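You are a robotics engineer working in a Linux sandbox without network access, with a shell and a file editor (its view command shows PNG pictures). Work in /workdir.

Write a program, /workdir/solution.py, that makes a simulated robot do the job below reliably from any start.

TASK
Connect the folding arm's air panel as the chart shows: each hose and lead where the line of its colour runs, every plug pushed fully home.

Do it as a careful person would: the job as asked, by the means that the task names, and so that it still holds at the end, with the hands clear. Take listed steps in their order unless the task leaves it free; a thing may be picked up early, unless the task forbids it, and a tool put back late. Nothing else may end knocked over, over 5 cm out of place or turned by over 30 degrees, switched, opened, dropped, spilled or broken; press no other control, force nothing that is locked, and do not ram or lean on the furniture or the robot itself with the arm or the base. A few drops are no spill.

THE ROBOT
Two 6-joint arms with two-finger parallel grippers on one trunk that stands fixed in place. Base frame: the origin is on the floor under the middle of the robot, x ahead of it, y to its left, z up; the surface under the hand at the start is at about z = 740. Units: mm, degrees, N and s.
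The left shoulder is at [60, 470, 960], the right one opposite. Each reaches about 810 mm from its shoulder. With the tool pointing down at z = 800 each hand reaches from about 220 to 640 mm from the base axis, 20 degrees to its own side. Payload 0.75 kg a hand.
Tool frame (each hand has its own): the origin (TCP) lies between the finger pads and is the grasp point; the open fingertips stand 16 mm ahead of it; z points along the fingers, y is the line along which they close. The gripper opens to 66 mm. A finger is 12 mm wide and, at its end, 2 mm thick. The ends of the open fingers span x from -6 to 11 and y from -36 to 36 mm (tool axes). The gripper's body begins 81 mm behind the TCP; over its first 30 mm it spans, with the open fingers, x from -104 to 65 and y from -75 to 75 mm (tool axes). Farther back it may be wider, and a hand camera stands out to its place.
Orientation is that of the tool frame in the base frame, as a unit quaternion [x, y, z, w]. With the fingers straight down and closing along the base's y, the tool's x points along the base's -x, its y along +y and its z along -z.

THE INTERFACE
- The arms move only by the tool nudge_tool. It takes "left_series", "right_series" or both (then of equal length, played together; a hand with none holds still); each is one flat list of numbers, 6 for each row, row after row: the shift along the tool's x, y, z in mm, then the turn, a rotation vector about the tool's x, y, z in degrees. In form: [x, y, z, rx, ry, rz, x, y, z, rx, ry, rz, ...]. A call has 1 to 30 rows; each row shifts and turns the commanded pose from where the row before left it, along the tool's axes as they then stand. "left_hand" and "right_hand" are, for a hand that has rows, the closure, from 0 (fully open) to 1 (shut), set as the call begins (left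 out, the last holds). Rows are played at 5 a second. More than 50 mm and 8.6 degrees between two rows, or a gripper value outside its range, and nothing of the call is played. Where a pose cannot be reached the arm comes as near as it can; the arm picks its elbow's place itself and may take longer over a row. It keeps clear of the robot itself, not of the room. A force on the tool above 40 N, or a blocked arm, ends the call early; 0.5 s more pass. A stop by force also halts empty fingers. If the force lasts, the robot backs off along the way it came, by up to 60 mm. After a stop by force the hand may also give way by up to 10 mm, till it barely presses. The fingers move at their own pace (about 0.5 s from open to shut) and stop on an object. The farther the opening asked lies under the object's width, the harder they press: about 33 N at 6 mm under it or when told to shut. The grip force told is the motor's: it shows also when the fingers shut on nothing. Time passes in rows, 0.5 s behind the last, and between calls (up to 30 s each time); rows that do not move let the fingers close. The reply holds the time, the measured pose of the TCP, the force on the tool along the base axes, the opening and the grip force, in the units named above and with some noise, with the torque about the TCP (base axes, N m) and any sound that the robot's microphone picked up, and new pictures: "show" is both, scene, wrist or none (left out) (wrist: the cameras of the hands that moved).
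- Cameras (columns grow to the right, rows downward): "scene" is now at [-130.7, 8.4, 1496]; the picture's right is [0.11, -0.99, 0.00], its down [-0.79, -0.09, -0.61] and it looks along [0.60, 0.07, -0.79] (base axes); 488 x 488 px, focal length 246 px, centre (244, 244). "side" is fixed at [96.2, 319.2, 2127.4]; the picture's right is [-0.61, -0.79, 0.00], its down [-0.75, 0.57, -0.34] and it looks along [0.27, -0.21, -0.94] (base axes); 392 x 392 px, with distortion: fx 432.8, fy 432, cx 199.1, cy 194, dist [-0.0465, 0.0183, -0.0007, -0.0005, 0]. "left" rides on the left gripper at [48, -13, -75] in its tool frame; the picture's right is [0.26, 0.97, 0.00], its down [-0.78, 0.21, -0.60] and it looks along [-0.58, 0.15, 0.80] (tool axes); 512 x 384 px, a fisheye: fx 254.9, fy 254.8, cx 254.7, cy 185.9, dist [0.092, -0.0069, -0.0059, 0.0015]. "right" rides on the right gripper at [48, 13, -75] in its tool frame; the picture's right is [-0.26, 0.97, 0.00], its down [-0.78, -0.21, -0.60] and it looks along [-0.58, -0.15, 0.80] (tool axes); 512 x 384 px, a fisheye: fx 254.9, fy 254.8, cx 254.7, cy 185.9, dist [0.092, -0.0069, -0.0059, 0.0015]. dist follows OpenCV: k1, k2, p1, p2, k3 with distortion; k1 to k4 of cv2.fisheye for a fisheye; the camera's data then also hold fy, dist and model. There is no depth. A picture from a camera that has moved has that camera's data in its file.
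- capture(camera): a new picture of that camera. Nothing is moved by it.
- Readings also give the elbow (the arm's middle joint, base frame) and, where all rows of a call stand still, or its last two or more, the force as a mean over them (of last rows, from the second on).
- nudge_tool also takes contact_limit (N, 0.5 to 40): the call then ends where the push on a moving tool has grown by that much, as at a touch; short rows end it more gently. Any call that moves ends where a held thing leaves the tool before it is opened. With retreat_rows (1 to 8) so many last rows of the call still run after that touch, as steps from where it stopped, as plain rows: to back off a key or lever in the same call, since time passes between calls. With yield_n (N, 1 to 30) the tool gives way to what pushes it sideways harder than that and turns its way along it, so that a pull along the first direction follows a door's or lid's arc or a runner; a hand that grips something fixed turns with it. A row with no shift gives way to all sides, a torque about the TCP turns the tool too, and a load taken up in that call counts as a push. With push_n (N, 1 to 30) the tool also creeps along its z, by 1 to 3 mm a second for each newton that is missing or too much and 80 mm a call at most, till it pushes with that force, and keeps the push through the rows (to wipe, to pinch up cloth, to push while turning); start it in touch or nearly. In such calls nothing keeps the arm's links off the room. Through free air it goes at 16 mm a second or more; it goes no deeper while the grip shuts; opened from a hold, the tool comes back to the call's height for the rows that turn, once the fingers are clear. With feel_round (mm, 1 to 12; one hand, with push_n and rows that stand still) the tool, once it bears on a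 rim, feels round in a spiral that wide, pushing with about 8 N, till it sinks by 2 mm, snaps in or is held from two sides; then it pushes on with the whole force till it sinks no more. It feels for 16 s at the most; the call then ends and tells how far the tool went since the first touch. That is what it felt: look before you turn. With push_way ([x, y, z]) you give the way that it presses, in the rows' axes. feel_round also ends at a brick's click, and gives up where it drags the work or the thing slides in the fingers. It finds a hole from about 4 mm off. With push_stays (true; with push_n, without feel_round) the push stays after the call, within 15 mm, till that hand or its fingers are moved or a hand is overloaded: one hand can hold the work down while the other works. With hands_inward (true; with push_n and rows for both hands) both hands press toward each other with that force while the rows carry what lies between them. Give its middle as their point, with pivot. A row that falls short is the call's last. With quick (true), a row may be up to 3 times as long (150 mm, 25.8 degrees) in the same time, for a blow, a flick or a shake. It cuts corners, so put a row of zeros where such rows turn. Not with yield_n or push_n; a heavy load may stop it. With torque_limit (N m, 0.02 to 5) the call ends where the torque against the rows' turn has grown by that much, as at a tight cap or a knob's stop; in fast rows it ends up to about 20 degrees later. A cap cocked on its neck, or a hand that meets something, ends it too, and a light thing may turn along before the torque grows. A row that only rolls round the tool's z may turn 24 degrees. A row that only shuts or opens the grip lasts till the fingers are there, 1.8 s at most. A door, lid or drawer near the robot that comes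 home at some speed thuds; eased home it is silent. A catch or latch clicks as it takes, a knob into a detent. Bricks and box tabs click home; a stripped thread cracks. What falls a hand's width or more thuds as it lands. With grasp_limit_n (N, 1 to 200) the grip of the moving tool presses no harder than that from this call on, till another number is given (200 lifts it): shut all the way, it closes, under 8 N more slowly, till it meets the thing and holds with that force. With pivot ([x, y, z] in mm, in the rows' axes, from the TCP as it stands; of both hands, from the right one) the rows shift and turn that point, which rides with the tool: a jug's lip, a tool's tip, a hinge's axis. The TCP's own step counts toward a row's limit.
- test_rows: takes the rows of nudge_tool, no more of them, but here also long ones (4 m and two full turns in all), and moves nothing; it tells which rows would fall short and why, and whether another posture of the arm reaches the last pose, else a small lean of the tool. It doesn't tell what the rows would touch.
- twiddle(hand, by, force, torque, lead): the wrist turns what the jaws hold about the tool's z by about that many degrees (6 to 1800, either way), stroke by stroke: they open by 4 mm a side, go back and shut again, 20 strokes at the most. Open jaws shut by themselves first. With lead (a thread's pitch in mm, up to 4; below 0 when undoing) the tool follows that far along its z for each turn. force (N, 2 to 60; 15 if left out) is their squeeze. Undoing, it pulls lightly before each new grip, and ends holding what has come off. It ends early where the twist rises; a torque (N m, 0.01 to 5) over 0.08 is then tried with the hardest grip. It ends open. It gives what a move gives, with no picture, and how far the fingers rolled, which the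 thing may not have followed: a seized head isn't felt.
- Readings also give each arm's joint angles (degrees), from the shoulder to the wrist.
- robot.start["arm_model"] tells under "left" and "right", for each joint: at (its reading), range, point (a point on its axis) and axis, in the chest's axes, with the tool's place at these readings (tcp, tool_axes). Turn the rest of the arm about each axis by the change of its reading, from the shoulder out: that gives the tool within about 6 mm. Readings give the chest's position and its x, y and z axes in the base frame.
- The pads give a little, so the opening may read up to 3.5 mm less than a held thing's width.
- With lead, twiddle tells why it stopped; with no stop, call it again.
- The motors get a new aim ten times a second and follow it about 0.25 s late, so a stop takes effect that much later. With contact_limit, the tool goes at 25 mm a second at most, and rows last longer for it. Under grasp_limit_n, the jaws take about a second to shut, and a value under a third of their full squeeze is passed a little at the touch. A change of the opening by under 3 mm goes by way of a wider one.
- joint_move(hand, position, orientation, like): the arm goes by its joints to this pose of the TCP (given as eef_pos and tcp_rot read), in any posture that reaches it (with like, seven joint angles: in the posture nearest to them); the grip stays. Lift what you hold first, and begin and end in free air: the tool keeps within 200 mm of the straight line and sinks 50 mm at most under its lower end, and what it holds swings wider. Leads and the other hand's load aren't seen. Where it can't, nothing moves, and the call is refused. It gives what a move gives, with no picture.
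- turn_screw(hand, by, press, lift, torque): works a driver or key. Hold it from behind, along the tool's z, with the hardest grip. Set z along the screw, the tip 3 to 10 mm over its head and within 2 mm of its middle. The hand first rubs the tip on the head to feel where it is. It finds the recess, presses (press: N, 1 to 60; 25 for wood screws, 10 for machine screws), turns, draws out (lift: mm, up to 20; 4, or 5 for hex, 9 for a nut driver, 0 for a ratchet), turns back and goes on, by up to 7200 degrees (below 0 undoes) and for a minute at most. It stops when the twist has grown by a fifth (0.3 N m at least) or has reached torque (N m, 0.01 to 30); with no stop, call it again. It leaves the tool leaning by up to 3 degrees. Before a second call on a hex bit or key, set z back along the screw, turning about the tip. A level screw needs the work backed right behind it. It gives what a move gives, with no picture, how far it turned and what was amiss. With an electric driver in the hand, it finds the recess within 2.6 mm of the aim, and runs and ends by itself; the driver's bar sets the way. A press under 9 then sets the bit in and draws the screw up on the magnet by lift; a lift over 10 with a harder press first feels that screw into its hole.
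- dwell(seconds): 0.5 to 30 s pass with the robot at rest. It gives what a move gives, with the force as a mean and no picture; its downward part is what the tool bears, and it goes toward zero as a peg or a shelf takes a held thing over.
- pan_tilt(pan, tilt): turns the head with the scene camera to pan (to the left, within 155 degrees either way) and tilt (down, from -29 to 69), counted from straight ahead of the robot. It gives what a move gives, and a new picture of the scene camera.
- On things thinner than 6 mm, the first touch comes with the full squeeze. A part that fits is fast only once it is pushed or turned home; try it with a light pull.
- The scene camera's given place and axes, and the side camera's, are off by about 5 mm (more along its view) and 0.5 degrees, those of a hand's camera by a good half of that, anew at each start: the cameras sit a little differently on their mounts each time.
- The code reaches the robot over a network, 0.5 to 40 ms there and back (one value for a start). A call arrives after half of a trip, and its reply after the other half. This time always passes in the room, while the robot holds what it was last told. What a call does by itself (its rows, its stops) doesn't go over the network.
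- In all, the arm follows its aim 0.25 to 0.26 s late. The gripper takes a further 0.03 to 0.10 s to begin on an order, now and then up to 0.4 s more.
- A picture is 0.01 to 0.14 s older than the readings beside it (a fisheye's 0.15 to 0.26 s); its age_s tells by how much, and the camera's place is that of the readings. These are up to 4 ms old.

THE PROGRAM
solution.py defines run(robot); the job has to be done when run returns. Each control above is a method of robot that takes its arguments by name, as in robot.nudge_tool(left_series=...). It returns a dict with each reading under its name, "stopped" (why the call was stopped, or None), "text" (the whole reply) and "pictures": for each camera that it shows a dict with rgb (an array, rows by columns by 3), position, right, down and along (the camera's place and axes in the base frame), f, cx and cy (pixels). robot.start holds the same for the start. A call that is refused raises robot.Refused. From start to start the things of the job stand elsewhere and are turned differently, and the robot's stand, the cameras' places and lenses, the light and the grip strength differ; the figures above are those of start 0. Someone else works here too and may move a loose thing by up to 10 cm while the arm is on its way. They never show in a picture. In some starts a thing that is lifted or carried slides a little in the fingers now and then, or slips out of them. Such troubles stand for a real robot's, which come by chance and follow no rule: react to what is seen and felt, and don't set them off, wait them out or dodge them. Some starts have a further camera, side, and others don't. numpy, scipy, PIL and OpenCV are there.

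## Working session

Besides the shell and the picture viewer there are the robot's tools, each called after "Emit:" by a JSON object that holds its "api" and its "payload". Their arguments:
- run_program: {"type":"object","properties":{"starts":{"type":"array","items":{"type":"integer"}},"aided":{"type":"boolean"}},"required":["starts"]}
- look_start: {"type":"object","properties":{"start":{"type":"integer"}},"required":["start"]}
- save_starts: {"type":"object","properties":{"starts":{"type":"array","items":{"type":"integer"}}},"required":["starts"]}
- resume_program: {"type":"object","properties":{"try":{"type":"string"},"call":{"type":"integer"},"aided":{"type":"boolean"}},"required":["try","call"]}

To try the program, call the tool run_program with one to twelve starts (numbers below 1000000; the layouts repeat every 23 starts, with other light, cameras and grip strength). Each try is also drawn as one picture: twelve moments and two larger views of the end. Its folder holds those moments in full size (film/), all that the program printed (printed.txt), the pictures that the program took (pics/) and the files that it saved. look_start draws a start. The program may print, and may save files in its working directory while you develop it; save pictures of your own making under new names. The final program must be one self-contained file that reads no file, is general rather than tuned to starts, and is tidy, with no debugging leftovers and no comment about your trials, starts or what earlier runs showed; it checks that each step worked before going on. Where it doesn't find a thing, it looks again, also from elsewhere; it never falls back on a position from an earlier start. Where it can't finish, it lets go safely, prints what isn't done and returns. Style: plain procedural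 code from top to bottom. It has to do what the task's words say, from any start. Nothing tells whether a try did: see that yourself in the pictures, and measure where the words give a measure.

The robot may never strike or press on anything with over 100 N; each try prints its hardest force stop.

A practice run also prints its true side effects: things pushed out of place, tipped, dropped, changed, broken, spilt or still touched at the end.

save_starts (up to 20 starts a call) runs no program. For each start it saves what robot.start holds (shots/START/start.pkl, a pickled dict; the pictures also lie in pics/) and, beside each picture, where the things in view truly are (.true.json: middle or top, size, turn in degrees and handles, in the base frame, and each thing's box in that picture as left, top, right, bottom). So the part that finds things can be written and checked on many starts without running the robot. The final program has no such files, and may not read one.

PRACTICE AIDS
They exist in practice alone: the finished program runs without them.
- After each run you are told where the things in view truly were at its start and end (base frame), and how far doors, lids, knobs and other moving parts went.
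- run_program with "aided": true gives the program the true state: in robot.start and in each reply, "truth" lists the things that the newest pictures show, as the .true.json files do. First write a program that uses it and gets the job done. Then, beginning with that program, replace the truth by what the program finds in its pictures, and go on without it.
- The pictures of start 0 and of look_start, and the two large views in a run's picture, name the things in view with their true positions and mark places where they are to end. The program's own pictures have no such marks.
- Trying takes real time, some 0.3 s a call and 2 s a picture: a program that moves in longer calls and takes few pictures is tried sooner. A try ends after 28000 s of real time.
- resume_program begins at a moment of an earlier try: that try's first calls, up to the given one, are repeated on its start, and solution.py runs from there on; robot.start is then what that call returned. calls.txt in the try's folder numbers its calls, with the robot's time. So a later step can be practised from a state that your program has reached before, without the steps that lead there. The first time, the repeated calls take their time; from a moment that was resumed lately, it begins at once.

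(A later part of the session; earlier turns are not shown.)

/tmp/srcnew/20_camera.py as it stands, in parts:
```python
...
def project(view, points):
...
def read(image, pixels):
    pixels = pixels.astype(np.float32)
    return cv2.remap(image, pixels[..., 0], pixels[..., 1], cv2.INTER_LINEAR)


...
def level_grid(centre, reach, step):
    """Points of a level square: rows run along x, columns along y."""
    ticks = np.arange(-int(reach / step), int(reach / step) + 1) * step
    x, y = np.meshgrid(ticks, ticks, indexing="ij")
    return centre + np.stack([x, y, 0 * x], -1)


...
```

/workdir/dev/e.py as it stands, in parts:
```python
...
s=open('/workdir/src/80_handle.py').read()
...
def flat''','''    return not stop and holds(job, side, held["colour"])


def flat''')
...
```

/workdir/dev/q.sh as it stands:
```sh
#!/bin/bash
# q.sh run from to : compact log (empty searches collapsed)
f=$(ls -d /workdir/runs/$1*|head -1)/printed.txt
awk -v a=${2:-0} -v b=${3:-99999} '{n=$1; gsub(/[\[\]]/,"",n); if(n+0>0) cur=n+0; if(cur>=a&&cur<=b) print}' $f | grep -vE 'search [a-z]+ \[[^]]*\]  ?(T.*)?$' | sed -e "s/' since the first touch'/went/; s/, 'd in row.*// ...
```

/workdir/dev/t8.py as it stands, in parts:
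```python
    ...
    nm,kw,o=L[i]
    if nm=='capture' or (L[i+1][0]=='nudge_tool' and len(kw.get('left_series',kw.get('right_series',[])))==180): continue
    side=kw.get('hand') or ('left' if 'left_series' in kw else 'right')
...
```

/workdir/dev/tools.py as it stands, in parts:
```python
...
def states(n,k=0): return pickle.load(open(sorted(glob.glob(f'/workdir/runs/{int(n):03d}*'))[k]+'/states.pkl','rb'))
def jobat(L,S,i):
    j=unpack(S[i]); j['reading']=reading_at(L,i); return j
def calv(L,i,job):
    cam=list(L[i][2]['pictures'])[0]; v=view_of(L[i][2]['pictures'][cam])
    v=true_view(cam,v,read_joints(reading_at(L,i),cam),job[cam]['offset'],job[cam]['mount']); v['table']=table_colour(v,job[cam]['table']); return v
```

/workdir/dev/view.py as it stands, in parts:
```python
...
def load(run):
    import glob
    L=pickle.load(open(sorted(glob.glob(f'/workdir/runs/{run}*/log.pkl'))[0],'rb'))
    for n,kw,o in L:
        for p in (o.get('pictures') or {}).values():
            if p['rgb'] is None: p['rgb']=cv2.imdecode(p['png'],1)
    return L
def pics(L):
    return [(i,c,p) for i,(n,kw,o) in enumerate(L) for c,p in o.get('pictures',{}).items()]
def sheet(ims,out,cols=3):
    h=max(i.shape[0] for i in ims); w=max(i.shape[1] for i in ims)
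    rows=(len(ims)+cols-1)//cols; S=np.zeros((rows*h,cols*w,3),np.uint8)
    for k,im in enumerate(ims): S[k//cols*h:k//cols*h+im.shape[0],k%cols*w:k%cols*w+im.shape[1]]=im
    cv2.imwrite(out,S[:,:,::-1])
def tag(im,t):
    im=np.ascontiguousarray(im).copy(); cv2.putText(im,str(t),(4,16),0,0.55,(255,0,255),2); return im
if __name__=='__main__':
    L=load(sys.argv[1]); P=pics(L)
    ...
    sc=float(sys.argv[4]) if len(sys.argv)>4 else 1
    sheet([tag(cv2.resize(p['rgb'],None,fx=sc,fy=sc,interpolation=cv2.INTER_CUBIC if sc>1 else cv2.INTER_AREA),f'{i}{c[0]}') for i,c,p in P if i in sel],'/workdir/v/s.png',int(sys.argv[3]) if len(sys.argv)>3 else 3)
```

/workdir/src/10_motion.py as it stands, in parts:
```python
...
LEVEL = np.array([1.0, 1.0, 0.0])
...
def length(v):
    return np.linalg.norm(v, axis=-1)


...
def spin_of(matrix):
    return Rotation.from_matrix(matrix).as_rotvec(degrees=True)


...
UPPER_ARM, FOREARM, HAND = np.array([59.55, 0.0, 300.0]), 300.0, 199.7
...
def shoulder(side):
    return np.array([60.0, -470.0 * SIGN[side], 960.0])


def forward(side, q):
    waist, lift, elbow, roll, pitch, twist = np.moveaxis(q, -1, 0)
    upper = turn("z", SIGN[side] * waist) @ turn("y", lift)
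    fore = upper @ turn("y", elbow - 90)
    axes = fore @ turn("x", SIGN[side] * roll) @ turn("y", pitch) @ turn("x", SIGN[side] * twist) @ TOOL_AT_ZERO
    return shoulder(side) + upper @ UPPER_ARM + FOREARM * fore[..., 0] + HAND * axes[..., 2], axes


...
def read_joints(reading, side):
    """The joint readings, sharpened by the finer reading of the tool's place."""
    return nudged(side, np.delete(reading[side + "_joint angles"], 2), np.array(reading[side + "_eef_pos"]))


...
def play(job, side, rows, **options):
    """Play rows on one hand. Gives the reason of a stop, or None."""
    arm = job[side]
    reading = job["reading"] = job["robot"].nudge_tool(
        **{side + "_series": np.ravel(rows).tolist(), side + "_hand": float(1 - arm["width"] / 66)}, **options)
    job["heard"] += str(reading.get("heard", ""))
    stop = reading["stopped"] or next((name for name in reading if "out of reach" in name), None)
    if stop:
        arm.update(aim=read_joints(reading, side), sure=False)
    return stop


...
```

```bash
cd /workdir/dev; cat > top.py <<'E'
"top.py run:call,... cx cy half : plan view of pictures"
from tools import *
def topv(L,S,i,c,half,z=745):
    job=jobat(L,S,i); v=calv(L,i,job)
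    g=level_grid(np.array([c[0],c[1],z]),half,half/200)[::-1,::-1]
    return read(v['image'],project(v,g)).clip(0,255).astype(np.uint8)
def ld(name):
    return load(name),pickle.load(open(f'/workdir/runs/{name}/states.pkl','rb'))
if __name__=='__main__':
    ims=[]
    for a in sys.argv[1].split(' '):
        n,cs=a.split(':'); L,S=ld(n.replace('s','_start'))
        for i in cs.split(','):
            i=int(i); ims.append(tag(topv(L,S,i,(float(sys.argv[2]),float(sys.argv[3])),float(sys.argv[4])),f'{n}:{i}'))
    sheet(ims,'/workdir/v/s.png',int(sys.argv[5]) if len(sys.argv)>5 else 4)
E
cat > mv.py <<'E'
"mv.py 'run:call,call run:call' cols scale"
from view import *
ims=[]; sc=float(sys.argv[3]) if len(sys.argv)>3 else 1
for a in sys.argv[1].split(' '):
    n,cs=a.split(':'); P={i:p for i,c,p in pics(load(n.replace('s','_start')))}
    for i in map(int,cs.split(',')):
        i=min(P,key=lambda k:abs(k-i)); ims.append(tag(cv2.resize(P[i]['rgb'],None,fx=sc,fy=sc,interpolation=cv2.INTER_CUBIC if sc>1 else cv2.INTER_AREA),f'{n}:{i}'))
sheet(ims,'/workdir/v/s.png',int(sys.argv[2]) if len(sys.argv)>2 else 3)
E
for s in 0 3 5 9 16 21; do ./q.sh 017_start$s 47 90 | grep -E "PLAN|plug in|near|search" | head -5 | cut -c1-130; done; python3 top.py "017s0:47,76 017s3:47,73 017s5:47,74 017s9:47,72 017s16:47,73 017s21:47,73" 640 280 200 4
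```

```text
49 search yellow [660. 420. 740.] yel588.7,342.1,746.4 h-56 r2 s0.62 yel630.4,368.0,746.5 h-55 r1 s0.61 T591,344,746/90 T633,370,7
49 PLAN yel588.7,342.1,746.4 h-56 r2 s0.62 SW 1.9 left (0, 0, 37) straight None t 81.0
51 near yel587.1,337.0,747.6 h-56 r-0 s0.83 T591,344,746/90 T633,370,746/90
58 plug in SW left cost 2.0 -72.0
76 search yellow [587. 339. 740.] yel702.0,319.8,746.0 h-16 r1 s0.59 T580,194,798/2 T705,318,746/90
47 search yellow [604. 313. 740.] yel601.5,311.4,746.1 h-116 r-1 s0.77 yel645.2,289.8,745.4 h-115 r-0 s0.69 T603,304,746/90 T646,2
47 PLAN yel601.5,311.4,746.1 h-116 r-1 s0.77 SW 8.1 left (0, 12, 37) straight None t 80.5
49 near yel601.8,309.3,746.0 h-116 r-3 s0.83 T603,304,746/90 T646,281,746/90
56 plug in SW left cost 1.3 -72.0
75 search yellow [550. 210. 740.] yel634.5,206.4,756.5 h80 r2 s0.60 T580,144,799/3 T637,192,749/81
47 search yellow [653. 346. 740.] yel689.8,329.6,745.3 h-109 r-2 s0.55 yel647.2,346.2,745.7 h-108 r0 s0.51 T644,345,746/90 T689,32
47 PLAN yel647.2,346.2,745.7 h-108 r0 s0.51 SW 11.8 left (0, 12, 22) straight None t 79.5
49 near yel646.9,342.7,744.6 h-110 r-1 s0.78 T644,345,746/90 T689,328,746/90
58 plug in SW left cost 5.1 -72.0
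76 search yellow [660. 210. 740.] yel663.1,165.4,746.7 h78 r-0 s0.50 T580,144,799/3 T654,162,752/63
47 search yellow [603. 306. 740.] yel600.4,306.9,745.5 h-68 r-1 s0.73 yel634.7,329.8,745.5 h-66 r-0 s0.68 T599,306,746/90 T633,330
47 PLAN yel600.4,306.9,745.5 h-68 r-1 s0.73 SW 2.1 left (0, 0, 37) straight None t 79.5
49 near yel600.8,301.1,744.5 h-69 r-2 s0.78 T599,306,746/90 T633,330,746/90
56 plug in SW left cost 1.2 -72.0
72 search yellow [598. 288. 740.] yel719.1,159.8,746.1 h-65 r1 s0.64 T580,143,798/1 T720,158,746/90
47 search yellow [704. 337. 740.] yel700.0,336.8,746.2 h-72 r-1 s0.63 yel654.1,323.8,746.6 h-74 r2 s0.57 T655,322,746/90 T701,335,
47 PLAN yel654.1,323.8,746.6 h-74 r2 s0.57 SW 3.7 left (0, 0, 37) straight None t 79.5
49 near yel656.4,316.7,746.0 h-74 r1 s0.85 T655,322,746/90 T701,335,746/90
56 plug in SW left cost 1.4 -72.0
89 search yellow [550. 0. 740.] yel731.9,192.1,747.2 h13 r2 s0.57 T580,143,798/1 T806,271,747/90
47 search yellow [584. 200. 740.] yel582.8,199.9,745.4 h-75 r-5 s0.56 yel629.7,208.5,745.5 h-74 r-4 s0.50 T580,190,746/90 T627,198
47 PLAN yel582.8,199.9,745.4 h-75 r-5 s0.56 SW 2.8 left (0, 0, 45) straight None t 80.9
49 near yel585.1,194.4,745.6 h-79 r-3 s0.82 T580,190,746/90 T627,198,746/90
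56 plug in SW left cost 1.7 -68.0
81 search yellow [550. 0. 740.] yel650.5,104.5,745.5 h71 r0 s0.59 T580,43,798/1 T642,90,746/90
```

View /workdir/v/s.png

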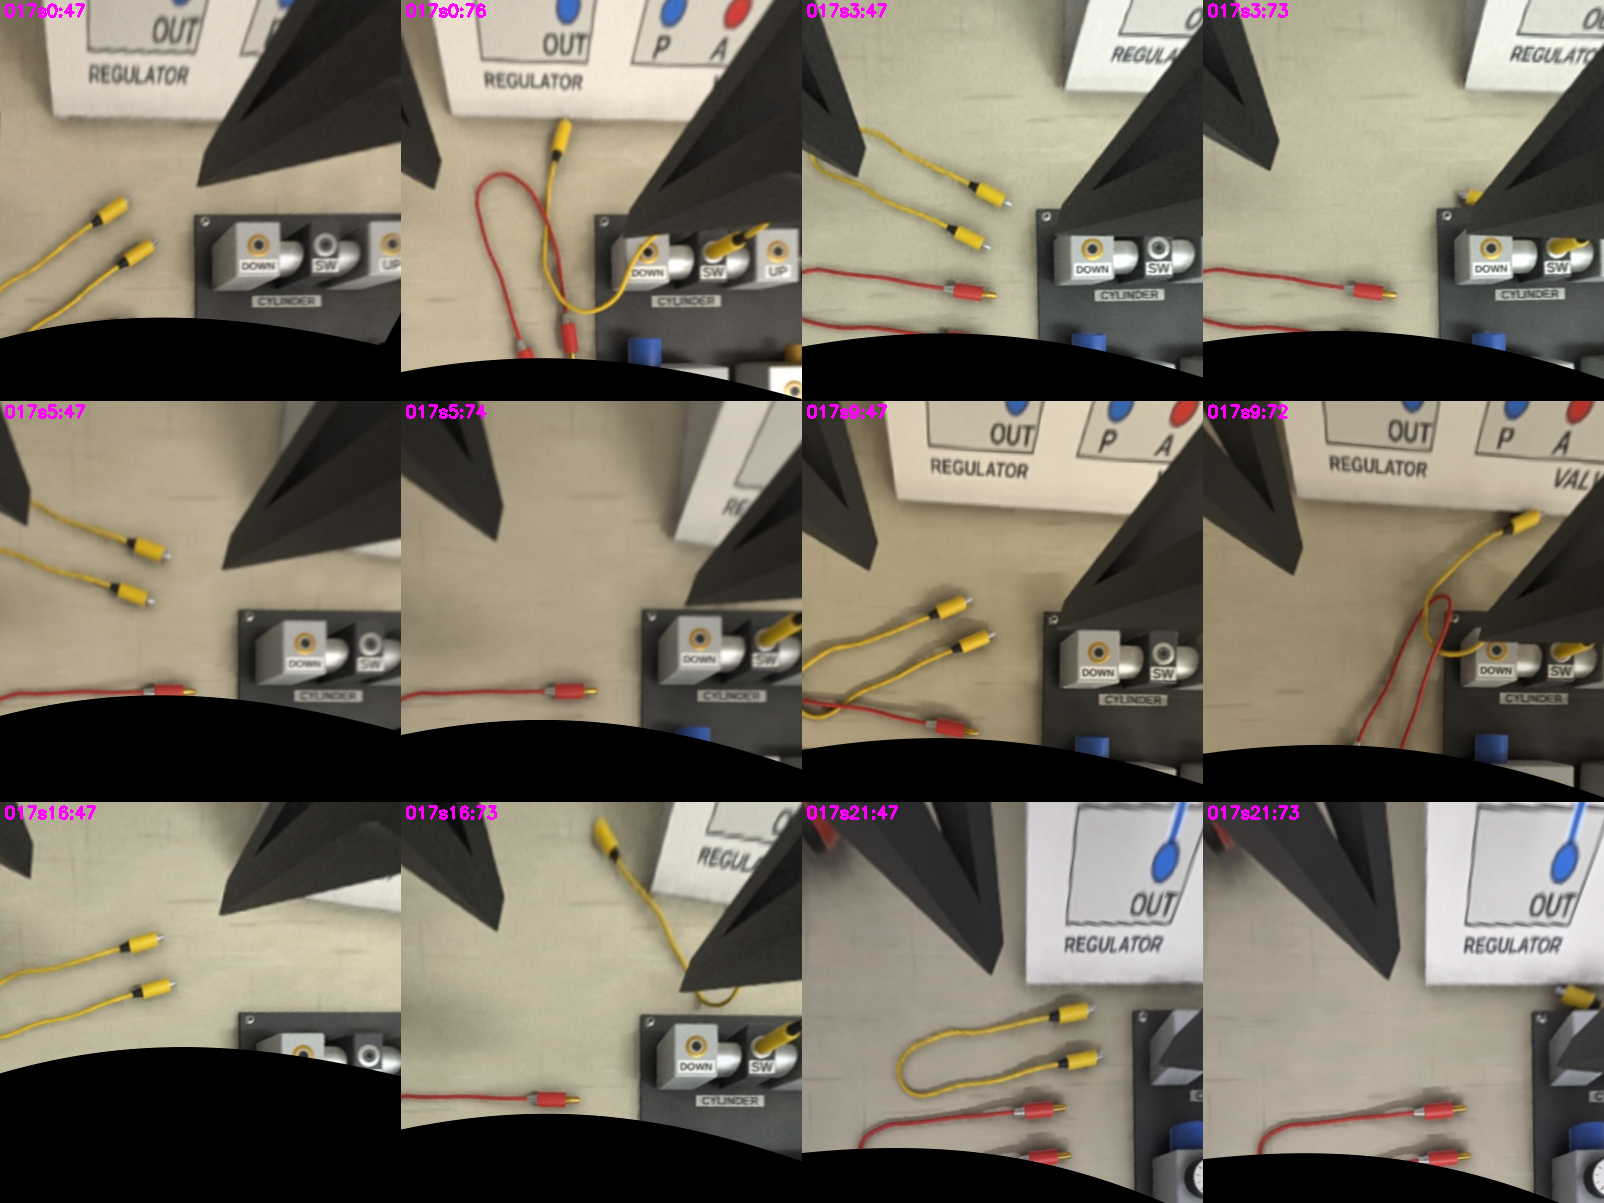

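```bash
cd /workdir/dev; python3 mv.py "017s3:75,77,294 017s5:76,78 017s21:81 017s16:89,75 017s9:76" 3 1
```

```text
(no output)
```

View /workdir/v/s.png

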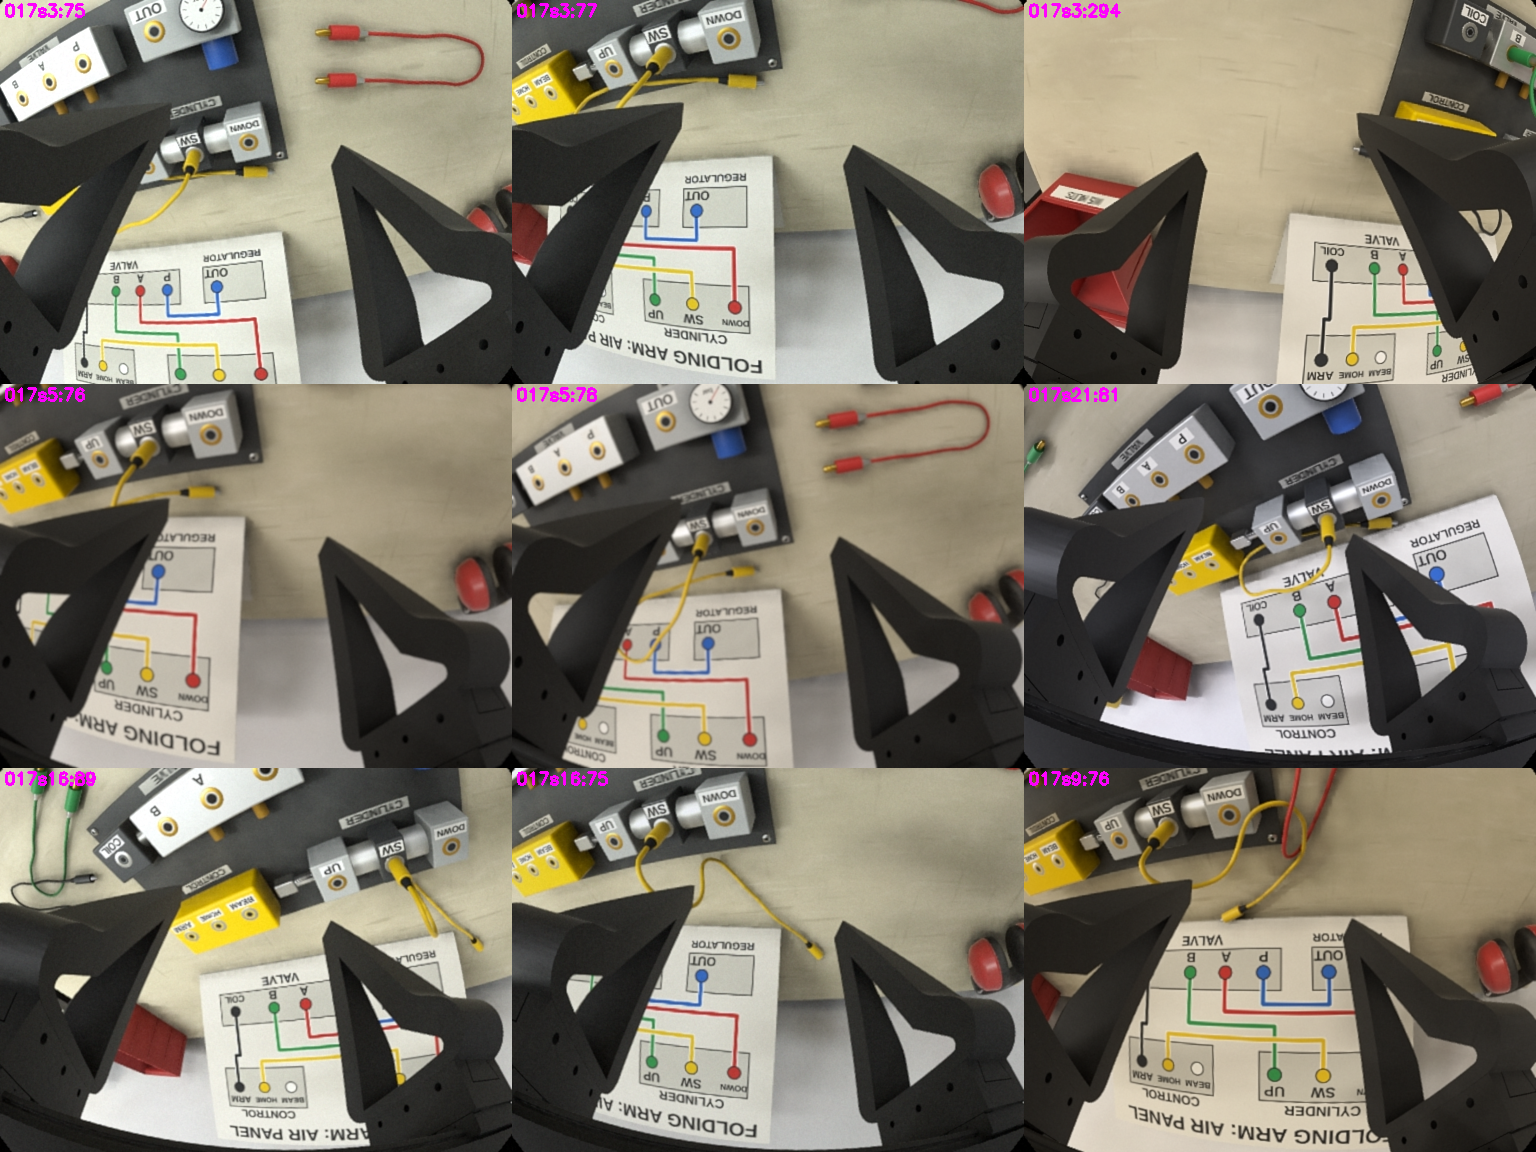

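```bash
cd /workdir/dev; (./q.sh 017_start0 275 310; echo; ./q.sh 017_start5 178 215; echo; ./q.sh 017_start16 180 226) | grep -v "push 9 \|socket.*False" | cut -c1-100
```

```text
275 held along 23.1 perp -5.4 y -0.6 a 59.4 s0.77 o14.6 T597,343,751/106 Ta59
278 held along 22.7 perp -5.7 y -0.6 a 59.8 s0.82 o13.6 T597,341,800/106 Ta60
278 plug in DOWN left cost 1.7 -68.0
280 held along 22.3 perp -5.0 y 0.7 a 60.1 s0.73 o13.6 T582,254,852/1
282 held along 22.5 perp -5.2 y 0.6 a 60.3 s0.71 o13.6 T579,251,824/0
282 socket [-0.4 -1.4 -0.3] 3 True
285 dab [0.3 2.1 3.9]
288 push 14 [-1.6 -0.3 -8.8] F[ 6. -4. 13.] 
289 push 19 [-1.6 -0.1 -9.2] F[11. -4. 14.] 
290 push 24 [ -3.4 0.2 -10.5] F[ 9. -5. 22.] 
291 push 29 [ -5.3 0.4 -12.6] F[25. -9. 24.] 
 [293] the force on the tool passed its limit at 40 N (the readings are from {'d in row 2 (left hand
295 held along 21.5 perp -4.6 y 1.0 a 48.5 s0.76 o13.4 T583,247,839/12
298 dab [1.6 1.1 8.8]
301 push 14 [ 0.7 2.4 -0.5] F[ 7. -1. 17.] 
305 held along 21.4 perp -4.8 y 0.9 a 48.4 s0.76 o13.4 T580,250,826/1
305 socket [ 0.3 -1.6 -0.1] 5 True
308 dab [0.6 1.1 5.6]

178 held along 24.9 perp -6.3 y 0.5 a 55.0 s0.64 o14.6 T344,1,752/107 Ta60
181 held along 24.1 perp -6.4 y 0.6 a 60.2 s0.72 o13.7 T344,3,798/107 Ta60
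181 plug in UP left cost 5.1 -4.0
183 held along 23.3 perp -6.0 y -0.5 a 62.4 s0.69 o13.7 T578,83,851/1
185 held along 23.5 perp -5.7 y -0.4 a 60.5 s0.66 o13.7 T580,85,823/1
185 socket [-0.6 1.8 -0.1] 3 True
188 dab [ 0.9 -0.6 4.7]
191 push 14 [-2.2 0.6 -9.3] F[10. -8. 15.] 
192 push 19 [ -3.5 0.8 -11.4] F[ 14. -12. 19.] 
193 push 24 [ -4.2 0.8 -12. ] F[12. -9. 23.] 
194 push 29 [ -4.8 0.8 -13. ] F[ 21. -15. 27.] 
 [196] the force on the tool passed its limit at 40 N (the readings are from {'d in row 3 (left hand
198 held along 22.7 perp -6.2 y -1.2 a 54.6 s0.64 o13.7 T577,86,802/8
201 dab [ 1.3 -1.1 8. ]
204 push 14 [ 1.7 -0.7 0.1] F[-0. -1. 20.] 
208 held along 23.2 perp -5.4 y -0.8 a 51.4 s0.58 o13.7 T582,88,829/4
208 socket [-1.1 2.4 -0.2] 3 True
211 dab [ 0.3 -0.2 2.1]
214 push 14 [-0.3 -0.3 0.1] F[ 4. -5. 19.] 

182 held along 25.0 perp -7.3 y -0.2 a 58.2 s0.82 o13.7 T332,-2,797/104 Ta57
182 plug in UP left cost 3.5 -4.0
184 held along 24.6 perp -8.1 y 0.2 a 58.3 s0.67 o13.7 T581,82,852/1
186 held along 24.2 perp -7.9 y 0.1 a 61.0 s0.72 o13.7 T580,84,824/0
186 socket [-0.5 2.2 -0.5] 3 True
189 dab [-0.5 0.1 2.2]
192 push 14 [-0.6 0.2 -0.8] F[-2. 1. 20.] 
196 held along 24.5 perp -7.9 y -0.1 a 58.2 s0.73 o13.7 T580,87,819/7
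196 socket [-0.1 2.3 -0.2] 3 True
199 dab [ 0.1 -0.1 3.6]
202 push 14 [-0.5 -0.9 -1.4] F[ 0. 1. 20.] 
206 held along 24.5 perp -6.6 y 0.6 a 50.3 s0.71 o13.7 T580,86,823/7
206 socket [-0.9 2.3 -0.2] 3 True
209 dab [-1. 0.5 1.4]
212 push 14 [-0.3 1. -8.6] F[ 9. -8. 14.] 
213 push 19 [-1.3 1. -9.9] F[ 14. -12. 21.] 
214 push 24 [ -1.6 0.8 -10.3] F[ 8. -6. 24.] 
215 push 29 [ -3.9 1. -13.9] F[ 17. -11. 27.] 
219 held along 22.4 perp -6.3 y 0.2 a 36.4 s0.63 o13.7 T581,87,826/14
219 socket [-0.4 2.5 -0. ] 3 True
222 dab [-0.7 -0.2 1.3]
225 push 14 [ -1.4 -2. -10.1] F[ 6. -4. 12.] 
 [226] None {'heard': 'snap'}
226 push 19 [ -1.3 -1.9 -14.6] F[12. -8. 17.] snap
```

```bash
cd /workdir/dev; python3 mv.py "017s0:283,295 017s5:187,198 017s16:188,200,285,297 017s21:236,305,168,180" 4 0.8
```

```text
(no output)
```

View /workdir/v/s.png

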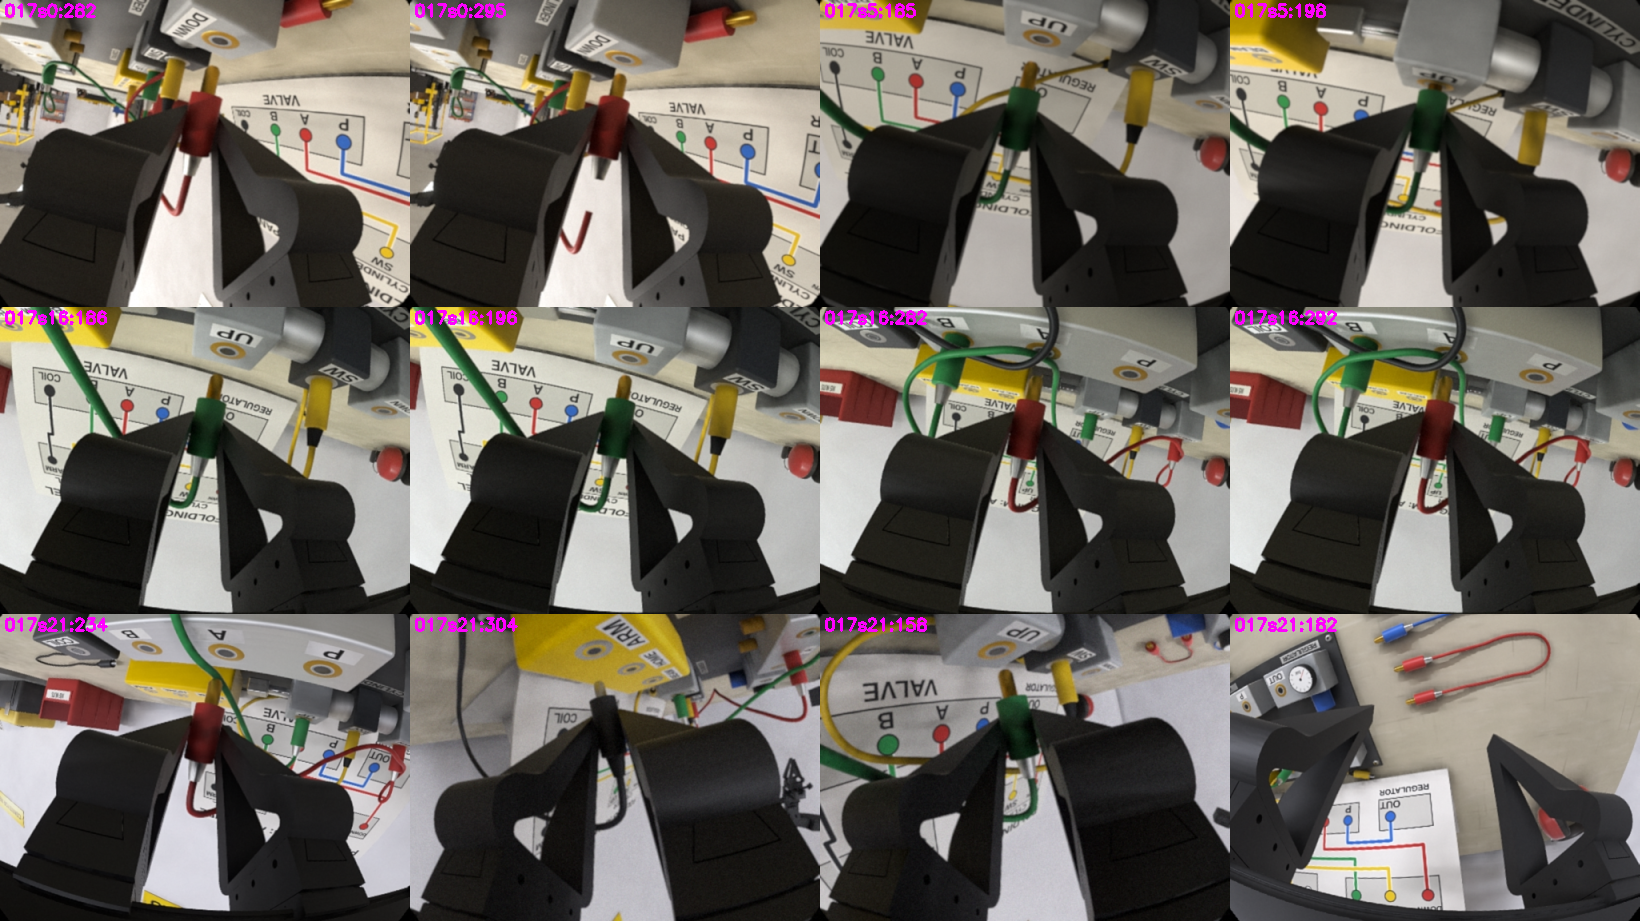

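```bash
cd /workdir/dev; cat > t32.py <<'E'
from top import *
import re
def jac(side,q):
    p0,r0=forward(side,q); p,r=forward(side,q+0.01*np.eye(6))
    return np.hstack([(p-p0)/1000/np.radians(0.01),np.array([spin_of(x@r0.T) for x in r])/0.01])
X=[];Y=[];rows=[]
for n in (0,3,5,9,16,21):
    name=f'017_start{n}'; L,S=ld(name); side=None
    for line in open(f'/workdir/runs/{name}/printed.txt'):
        m=re.match(r'(\d+)\s+plug in (\w+) (\w+)',line)
        if m: side=m[3]; sock=m[2]
        m=re.match(r'(\d+)\s+push (\d+)',line)
        if m:
            i=int(m[1]); r=L[i][2]
            if r['stopped']: continue
            # state saved before call i holds its aim
            aim=S[i-1][side]['aim']; q=read_joints(r,side); J=jac(side,q)
            w=np.r_[r[side+'_contact_force'],r[side+'_torque']]; tau=-J@w
            X.append(aim-q); Y.append(tau); rows.append((n,i,sock,int(m[2]),w,aim-q,tau,-J@np.r_[0,0,int(m[2]),0,0,0],S[i-1][side]['learnt']))
X=np.array(X);Y=np.array(Y); pickle.dump(rows,open('/workdir/v/push.pkl','wb'))
for j in range(6):
    A=np.c_[Y[:,j],np.ones(len(Y))]; c=np.linalg.lstsq(A,X[:,j],rcond=None)[0]
    print(j,'K %.2f lead %.2f resid(deg) %.3f tau sd %.2f'%(1/c[0],c[1],np.std(A@c-X[:,j]),Y[:,j].std()))
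for n,i,s,f,w,e,tau,want,le in rows:
    if (n==0 and 287<=i<=291) or (n==5 and 190<=i<=194) or (n==16 and 191<=i<=192): print(n,i,s,f,w.round(1),'e',e.round(1),'tau',tau.round(1),'want',want.round(1))
E
python3 t32.py; grep -o "'[a-z_ ]*mean[a-z ]*'" -r ../runs/017_start0/calls.txt | head -2; python3 mv.py "017s0:295,305" 2 1
```

```text
0 K 8.20 lead 0.02 resid(deg) 0.146 tau sd 0.74
1 K 4.32 lead -0.55 resid(deg) 0.435 tau sd 3.99
2 K 6.48 lead -0.20 resid(deg) 0.377 tau sd 3.36
3 K 1.43 lead -0.01 resid(deg) 0.381 tau sd 2.20
4 K 4.30 lead -0.07 resid(deg) 0.240 tau sd 1.14
5 K 0.35 lead -0.01 resid(deg) 0.365 tau sd 0.13
0 287 DOWN 9 [ 3.8 -1.6  6.4 -0.2 -0.3 -0.1] e [ 0.2  0.7 -0.1 -1.2  0.1  0.9] tau [-0.   4.3  3.4 -1.1 -0.6  0.2] want [ 0.   4.8  2.6 -0.9 -0.9  0. ]
0 288 DOWN 14 [ 6.1 -4.4 12.6 -0.  -0.3  0.1] e [-0.1  1.4  0.9 -1.2 -0.   0.3] tau [-0.8  8.   6.  -2.  -1.1  0.2] want [ 0.   7.5  3.9 -1.3 -1.5  0. ]
0 289 DOWN 19 [10.7 -4.2 14.  -0.2 -0.2 -0.1] e [-0.1  2.5  0.5 -1.8 -0.2  0.5] tau [ 0.1  9.5  7.9 -2.6 -0.9  0.2] want [ 0.  10.1  5.3 -1.8 -2.   0. ]
0 290 DOWN 24 [ 8.8 -5.4 22.1 -0.2 -0.3  0.2] e [ 0.   3.1  1.  -2.8 -0.5  0.8] tau [-0.6 13.6  9.7 -3.5 -1.9  0.1] want [ 0.  12.8  6.7 -2.3 -2.5  0. ]
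0 291 DOWN 29 [25.2 -9.  23.9 -0.3 -0.4  0. ] e [ 0.1  3.7  2.1 -3.1 -0.8  0.5] tau [ 0.9 17.4 15.9 -5.4 -0.9  0.2] want [ 0.  15.4  8.1 -2.8 -3.1  0. ]
5 190 UP 9 [ 7.  -6.4  7.9 -0.1 -0.2  0.1] e [-0.1  0.8  1.   0.8 -0.1 -0.1] tau [-0.5  6.6  5.7  1.4 -0.  -0.1] want [ 0.   5.7  3.3  0.9 -0.7  0. ]
5 191 UP 14 [ 9.5 -7.5 14.8 -0.2 -0.2 -0.2] e [ 0.   2.1  1.5  0.9 -0.2  0.4] tau [-0.4 11.4  9.   2.4 -0.3 -0.1] want [ 0.   8.9  5.   1.3 -1.1  0. ]
5 192 UP 19 [ 14.2 -12.1  18.6  -0.2  -0.3  -0. ] e [ 0.   2.9  1.6  2.5 -0.5 -0.8] tau [-0.8 14.8 12.3  3.3 -0.3 -0.1] want [ 0.  12.   6.8  1.8 -1.6  0. ]
5 193 UP 24 [12.4 -8.7 22.7 -0.2 -0.4 -0. ] e [ 0.1  3.7  1.6  2.9 -0.3 -0.3] tau [ 0.3 16.9 12.8  3.4 -1.2 -0.1] want [ 0.  15.2  8.6  2.3 -2.   0. ]
5 194 UP 29 [ 21.1 -15.3  27.3  -0.3  -0.3  -0.2] e [ 0.1  4.4  2.8  3.7 -0.3 -0.8] tau [ 0.1 21.5 17.5  4.7 -0.8 -0.2] want [ 0.  18.3 10.4  2.7 -2.5  0. ]
16 191 UP 9 [ 3.6 -4.7 13.  -0.2 -0.  -0.1] e [-0.1  1.1  0.7  1.7  0.  -0.8] tau [-1.2  9.1  6.5  1.7 -0.2 -0.1] want [ 0.   5.6  3.2  0.9 -0.7  0. ]
16 192 UP 14 [-1.7  0.8 19.5  0.  -0.1 -0. ] e [-0.2  1.9  0.5  1.9 -0.7 -0.3] tau [-0.3 12.   6.5  1.8 -1.5  0. ] want [ 0.   8.8  5.   1.3 -1.   0. ]
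```

```bash
cd /workdir/dev; cat > t33.py <<'E'
from top import *
exec(open('t32.py').read().split('X=[]')[0].split('import re')[1])
D={}
for n in (0,3,5,9,16,21):
    name=f'017_start{n}'; L,S=ld(name)
    for i,(nm,kw,r) in enumerate(L):
        if nm!='nudge_tool' or r['stopped'] or i-1 not in S: continue
        side='left' if 'left_series' in kw else 'right'
        a=S[i-1][side]
        if not a['sure']: continue
        q=read_joints(r,side); J=jac(side,q); w=np.r_[r[side+'_contact_force'],r[side+'_torque']]
        pl,ax=forward(side,q); reach=length((pl-HAND*ax[:,2]-shoulder(side))*LEVEL)
        D.setdefault((n,side),[]).append(np.r_[a['aim']-q,-J@w,reach,i])
for k,v in D.items():
    v=np.array(v); s=''
    for j in range(6):
        A=np.c_[v[:,j],np.ones(len(v)),(v[:,12]-450)/100]; c=np.linalg.lstsq(A,v[:,6+j],rcond=None)[0]
        s+=' | %.1f %.2f %.2f r%.1f'%(c[0],-c[1]/c[0],-c[2]/c[0],np.std(A@c-v[:,6+j]))
    print(k,len(v),s)
import matplotlib; matplotlib.use('Agg'); import matplotlib.pyplot as P
f,A=P.subplots(2,3,figsize=(13,7))
for j in range(6):
    for k in ((3,'left'),(9,'left'),(9,'right')):
        v=np.array(D[k]); A.flat[j].plot(v[:,j],v[:,6+j],'.',ms=3)
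    A.flat[j].grid()
P.tight_layout(); P.savefig('/workdir/v/s.png')
E
python3 t33.py
```

```text
(0, 'right') 73  | 0.4 -0.16 -0.05 r0.5 | 1.5 -1.18 -0.29 r2.0 | 3.2 -0.40 -0.02 r1.3 | 0.6 0.03 0.02 r0.4 | 0.3 1.04 0.69 r1.1 | 0.0 -0.22 -0.07 r0.0
(0, 'left') 249  | 0.5 -0.01 -0.04 r0.6 | 2.1 -1.31 0.02 r2.1 | 4.1 -0.31 -0.08 r1.5 | 1.1 0.05 0.01 r0.5 | 0.7 0.45 0.45 r1.0 | 0.1 0.04 0.04 r0.1
(3, 'right') 81  | 0.6 0.01 -0.01 r0.5 | 2.0 -1.31 -0.09 r2.3 | 4.3 -0.37 -0.00 r1.7 | 1.1 -0.00 -0.02 r0.4 | 1.2 0.06 0.33 r1.0 | 0.1 0.28 -0.06 r0.1
(3, 'left') 173  | 1.0 -0.07 0.08 r0.7 | 2.2 -1.16 0.21 r2.2 | 4.1 -0.44 0.04 r1.9 | 1.1 0.03 0.03 r0.5 | 0.4 0.68 1.53 r1.1 | 0.1 0.11 -0.03 r0.0
(5, 'right') 98  | 1.5 0.03 0.03 r0.5 | 1.8 -1.37 -0.07 r2.1 | 4.2 -0.35 0.09 r1.6 | 1.0 0.03 0.10 r0.4 | 0.8 0.21 0.30 r1.0 | 0.1 0.00 -0.07 r0.1
(5, 'left') 181  | 0.4 -0.08 -0.04 r0.6 | 2.4 -1.25 0.04 r2.3 | 4.2 -0.33 0.01 r1.5 | 1.1 -0.04 -0.04 r0.4 | 0.7 0.38 0.86 r0.9 | 0.1 0.19 0.02 r0.1
(9, 'right') 95  | 1.3 -0.03 0.04 r0.5 | 1.8 -1.36 -0.00 r1.8 | 4.0 -0.30 -0.00 r1.2 | 0.9 0.01 -0.01 r0.3 | 1.1 0.19 0.39 r0.9 | 0.1 0.26 0.12 r0.0
(9, 'left') 147  | 0.6 -0.11 -0.08 r0.6 | 1.9 -1.27 -0.04 r2.0 | 4.5 -0.39 -0.06 r1.3 | 1.2 0.01 -0.03 r0.4 | 1.5 0.20 0.24 r1.0 | 0.1 0.15 0.05 r0.1
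(16, 'right') 61  | 0.6 -0.28 -0.06 r0.3 | 1.7 -1.28 0.00 r1.9 | 4.2 -0.21 0.06 r1.1 | 1.0 -0.09 -0.11 r0.3 | 0.8 0.20 0.67 r0.8 | 0.0 0.21 0.27 r0.0
(16, 'left') 362  | 1.2 -0.06 -0.03 r0.7 | 2.7 -1.23 0.07 r2.4 | 4.8 -0.52 -0.09 r1.4 | 1.1 -0.09 -0.04 r0.4 | 1.5 0.08 0.25 r1.1 | 0.1 0.12 0.03 r0.1
(21, 'right') 125  | 1.2 0.03 0.04 r0.7 | 2.2 -1.33 -0.22 r2.3 | 3.6 -0.34 -0.04 r1.6 | 1.0 0.12 -0.03 r0.6 | 1.1 0.34 0.29 r1.0 | 0.0 -0.35 0.02 r0.1
(21, 'left') 177  | 1.4 0.08 0.03 r0.7 | 2.4 -1.32 -0.33 r2.6 | 4.0 -0.40 0.13 r2.2 | 1.0 -0.24 -0.27 r0.6 | 1.5 0.09 -0.04 r1.1 | 0.0 0.97 0.34 r0.1Traceback (most recent call last):
  File "/workdir/dev/t33.py", line 20, in <module>
    import matplotlib; matplotlib.use('Agg'); import matplotlib.pyplot as P
    ^^^^^^^^^^^^^^^^^
ModuleNotFoundError: No module named 'matplotlib'
```

```bash
cd /workdir/dev; cat > pl.py <<'E'
import cv2,numpy as np
def scatter(series,title='',size=400):
    im=np.full((size,size,3),255,np.uint8); allp=np.vstack([np.c_[x,y] for x,y in series]); lo,hi=allp.min(0),allp.max(0); lo,hi=lo-0.05*(hi-lo),hi+0.05*(hi-lo)
    T=lambda x,y:(int((x-lo[0])/(hi[0]-lo[0])*size),int(size-(y-lo[1])/(hi[1]-lo[1])*size))
    for ax in (0,1):
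        st=10**np.floor(np.log10((hi-lo)[ax]/2.5)); st*=1 if (hi-lo)[ax]/st<10 else 2 if (hi-lo)[ax]/st<16 else 5
        for t in np.arange(np.ceil(lo[ax]/st)*st,hi[ax],st):
            a,b=(T(t,lo[1]),T(t,hi[1])) if ax==0 else (T(lo[0],t),T(hi[0],t)); cv2.line(im,a,b,(215,215,215)); cv2.putText(im,'%g'%round(t,3),(a[0]+1,a[1]-3),0,0.38,(0,0,0))
    for (x,y),c in zip(series,[(255,0,0),(0,0,255),(0,150,0),(200,140,0),(150,0,150),(0,150,150),(0,0,0)]*3):
        for p in zip(x,y): cv2.circle(im,T(*p),2,c,-1)
    cv2.putText(im,title,(40,14),0,0.5,(0,0,0)); return im
E
cat > t34.py <<'E'
from tools import *
from pl import *
R=pickle.load(open('/workdir/v/push.pkl','rb'))
E=np.array([r[5] for r in R]); T=np.array([r[6] for r in R]); N=np.array([r[0] for r in R])
for j in range(6): print(j,np.polyfit(E[:,j],T[:,j],1))
sheet([scatter([(E[N==n,j],T[N==n,j]) for n in set(N)],f'joint {j}') for j in range(1,5)],'/workdir/v/s.png',4)
E
python3 t34.py
```

```text
0 [ 2.28 -0.02]
1 [3.54 3.72]
2 [4.24 3.42]
3 [1.34 0.06]
4 [2.37 0.07]
5 [ 0.18 -0.01]
```

View /workdir/v/s.png

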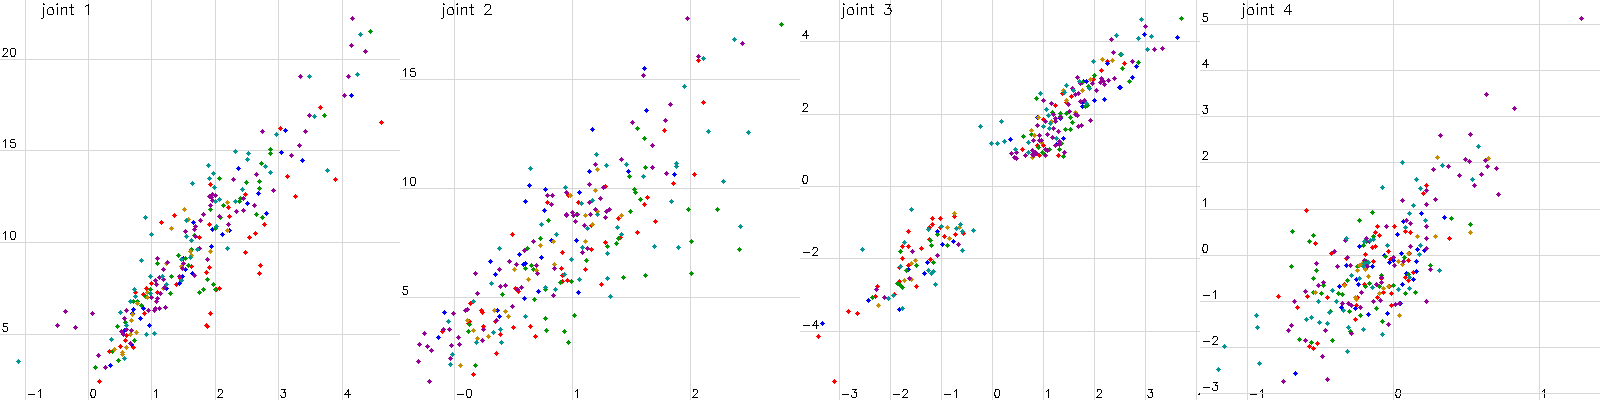

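```bash
cd /workdir/dev; ls ../runs/017_start21/film | head -20; ./q.sh 017_start21 154 182 | cut -c1-110 | grep -v push; python3 - <<'E'
from top import *
L,S=ld('017_start21')
for i in range(166,181):
    r=L[i][2]; print(i,L[i][0],r.get('t'),r.get('right_eef_pos'),r.get('right_contact_force'),r.get('heard'))
E
```

```text
00_0s.png
01_24s.png
02_51s.png
03_93s.png
04_121s.png
05_156s.png
06_202s.png
07_253s.png
08_318s.png
09_412s.png
10_512s.png
11_612s.png
154 held along 22.8 perp -7.5 y -0.7 a 61.4 s0.80 o13.7 T347,-203,796/91 Ta62
154 plug in UP right cost 6.1 56.0
156 held along 21.2 perp -6.2 y 0.9 a 62.5 s0.72 o13.7 T579,-14,848/2
156 socket [ 2. -0.1 0.7] 1 False
158 held along 21.4 perp -6.4 y 0.7 a 62.9 s0.71 o13.7 T580,-12,820/1
158 socket [ 1.6 -0.6 0.5] 1 True
161 dab [-0.5 0.3 1.8]
 [166] None {'heard': 'snap'}
 [171] the force on the tool passed its limit at 40 N (the readings are from {' in row 6 (right hand)': 'the f
 [172] the force on the tool passed its limit at 40 N (the readings are from {' in row 4 (right hand)': 'the f
 [173] the force on the tool passed its limit at 40 N (the readings are from {' in row 4 (right hand)': 'the f
 [175] the force on the tool passed its limit at 43 N (the readings are from {' in row 3 (right hand)': 'the f
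 [177] the arm was blocked; the commanded pose is now the measured one {' in row 4 (right hand)': 'the arm was
 [179] None {'heard': 'pop'}
182 search red [533. 245. 740.] red484.8,238.3,746.8 h-85 r1 s0.77 red532.0,243.0,747.4 h-84 r0 s0.77 T482,227
182 PLAN red484.8,238.3,746.8 h-85 r1 s0.77 DOWN 1.9 left (0, 0, 37) straight None t 274.7
166 nudge_tool 250.4 [572.8, -7.0, 810.0] [10.3, 8.9, 20.8] snap
167 nudge_tool 251.5 [572.9, -6.8, 809.0] [4.9, 4.0, 5.3] None
168 nudge_tool 252.8 [572.1, -7.0, 807.5] [0.7, 0.3, 1.9] None
169 nudge_tool 254.4 [559.3, -26.2, 818.4] [7.8, 6.6, -4.5] None
170 nudge_tool 255.7 [556.1, -29.8, 856.6] [6.6, 5.6, -5.3] None
171 nudge_tool 257.4 [482.4, -105.1, 865.5] [-1.0, 7.7, -4.7] None
172 nudge_tool 258.8 [482.7, -101.8, 874.1] [1.6, 10.8, -6.3] None
173 nudge_tool 260.2 [473.9, -97.0, 871.5] [4.8, 10.0, -8.5] None
174 joint_move 260.9 [472.0, -94.3, 871.8] [4.5, 6.7, -6.5] None
175 nudge_tool 262.5 [458.7, -99.2, 860.6] [4.7, 9.1, -7.8] None
176 nudge_tool 263.4 [474.2, -93.9, 871.1] [-2.1, 2.6, -6.7] None
177 nudge_tool 265.0 [469.0, -94.3, 871.5] [4.3, 7.6, -8.5] None
178 joint_move 265.8 [468.5, -92.9, 871.9] [5.7, 7.1, -6.4] None
179 nudge_tool 270.9 [316.4, -477.7, 997.6] [1.4, 0.6, 2.3] pop
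180 joint_move 271.7 [316.2, -476.0, 997.5] [-2.3, -1.1, -2.2] None
```

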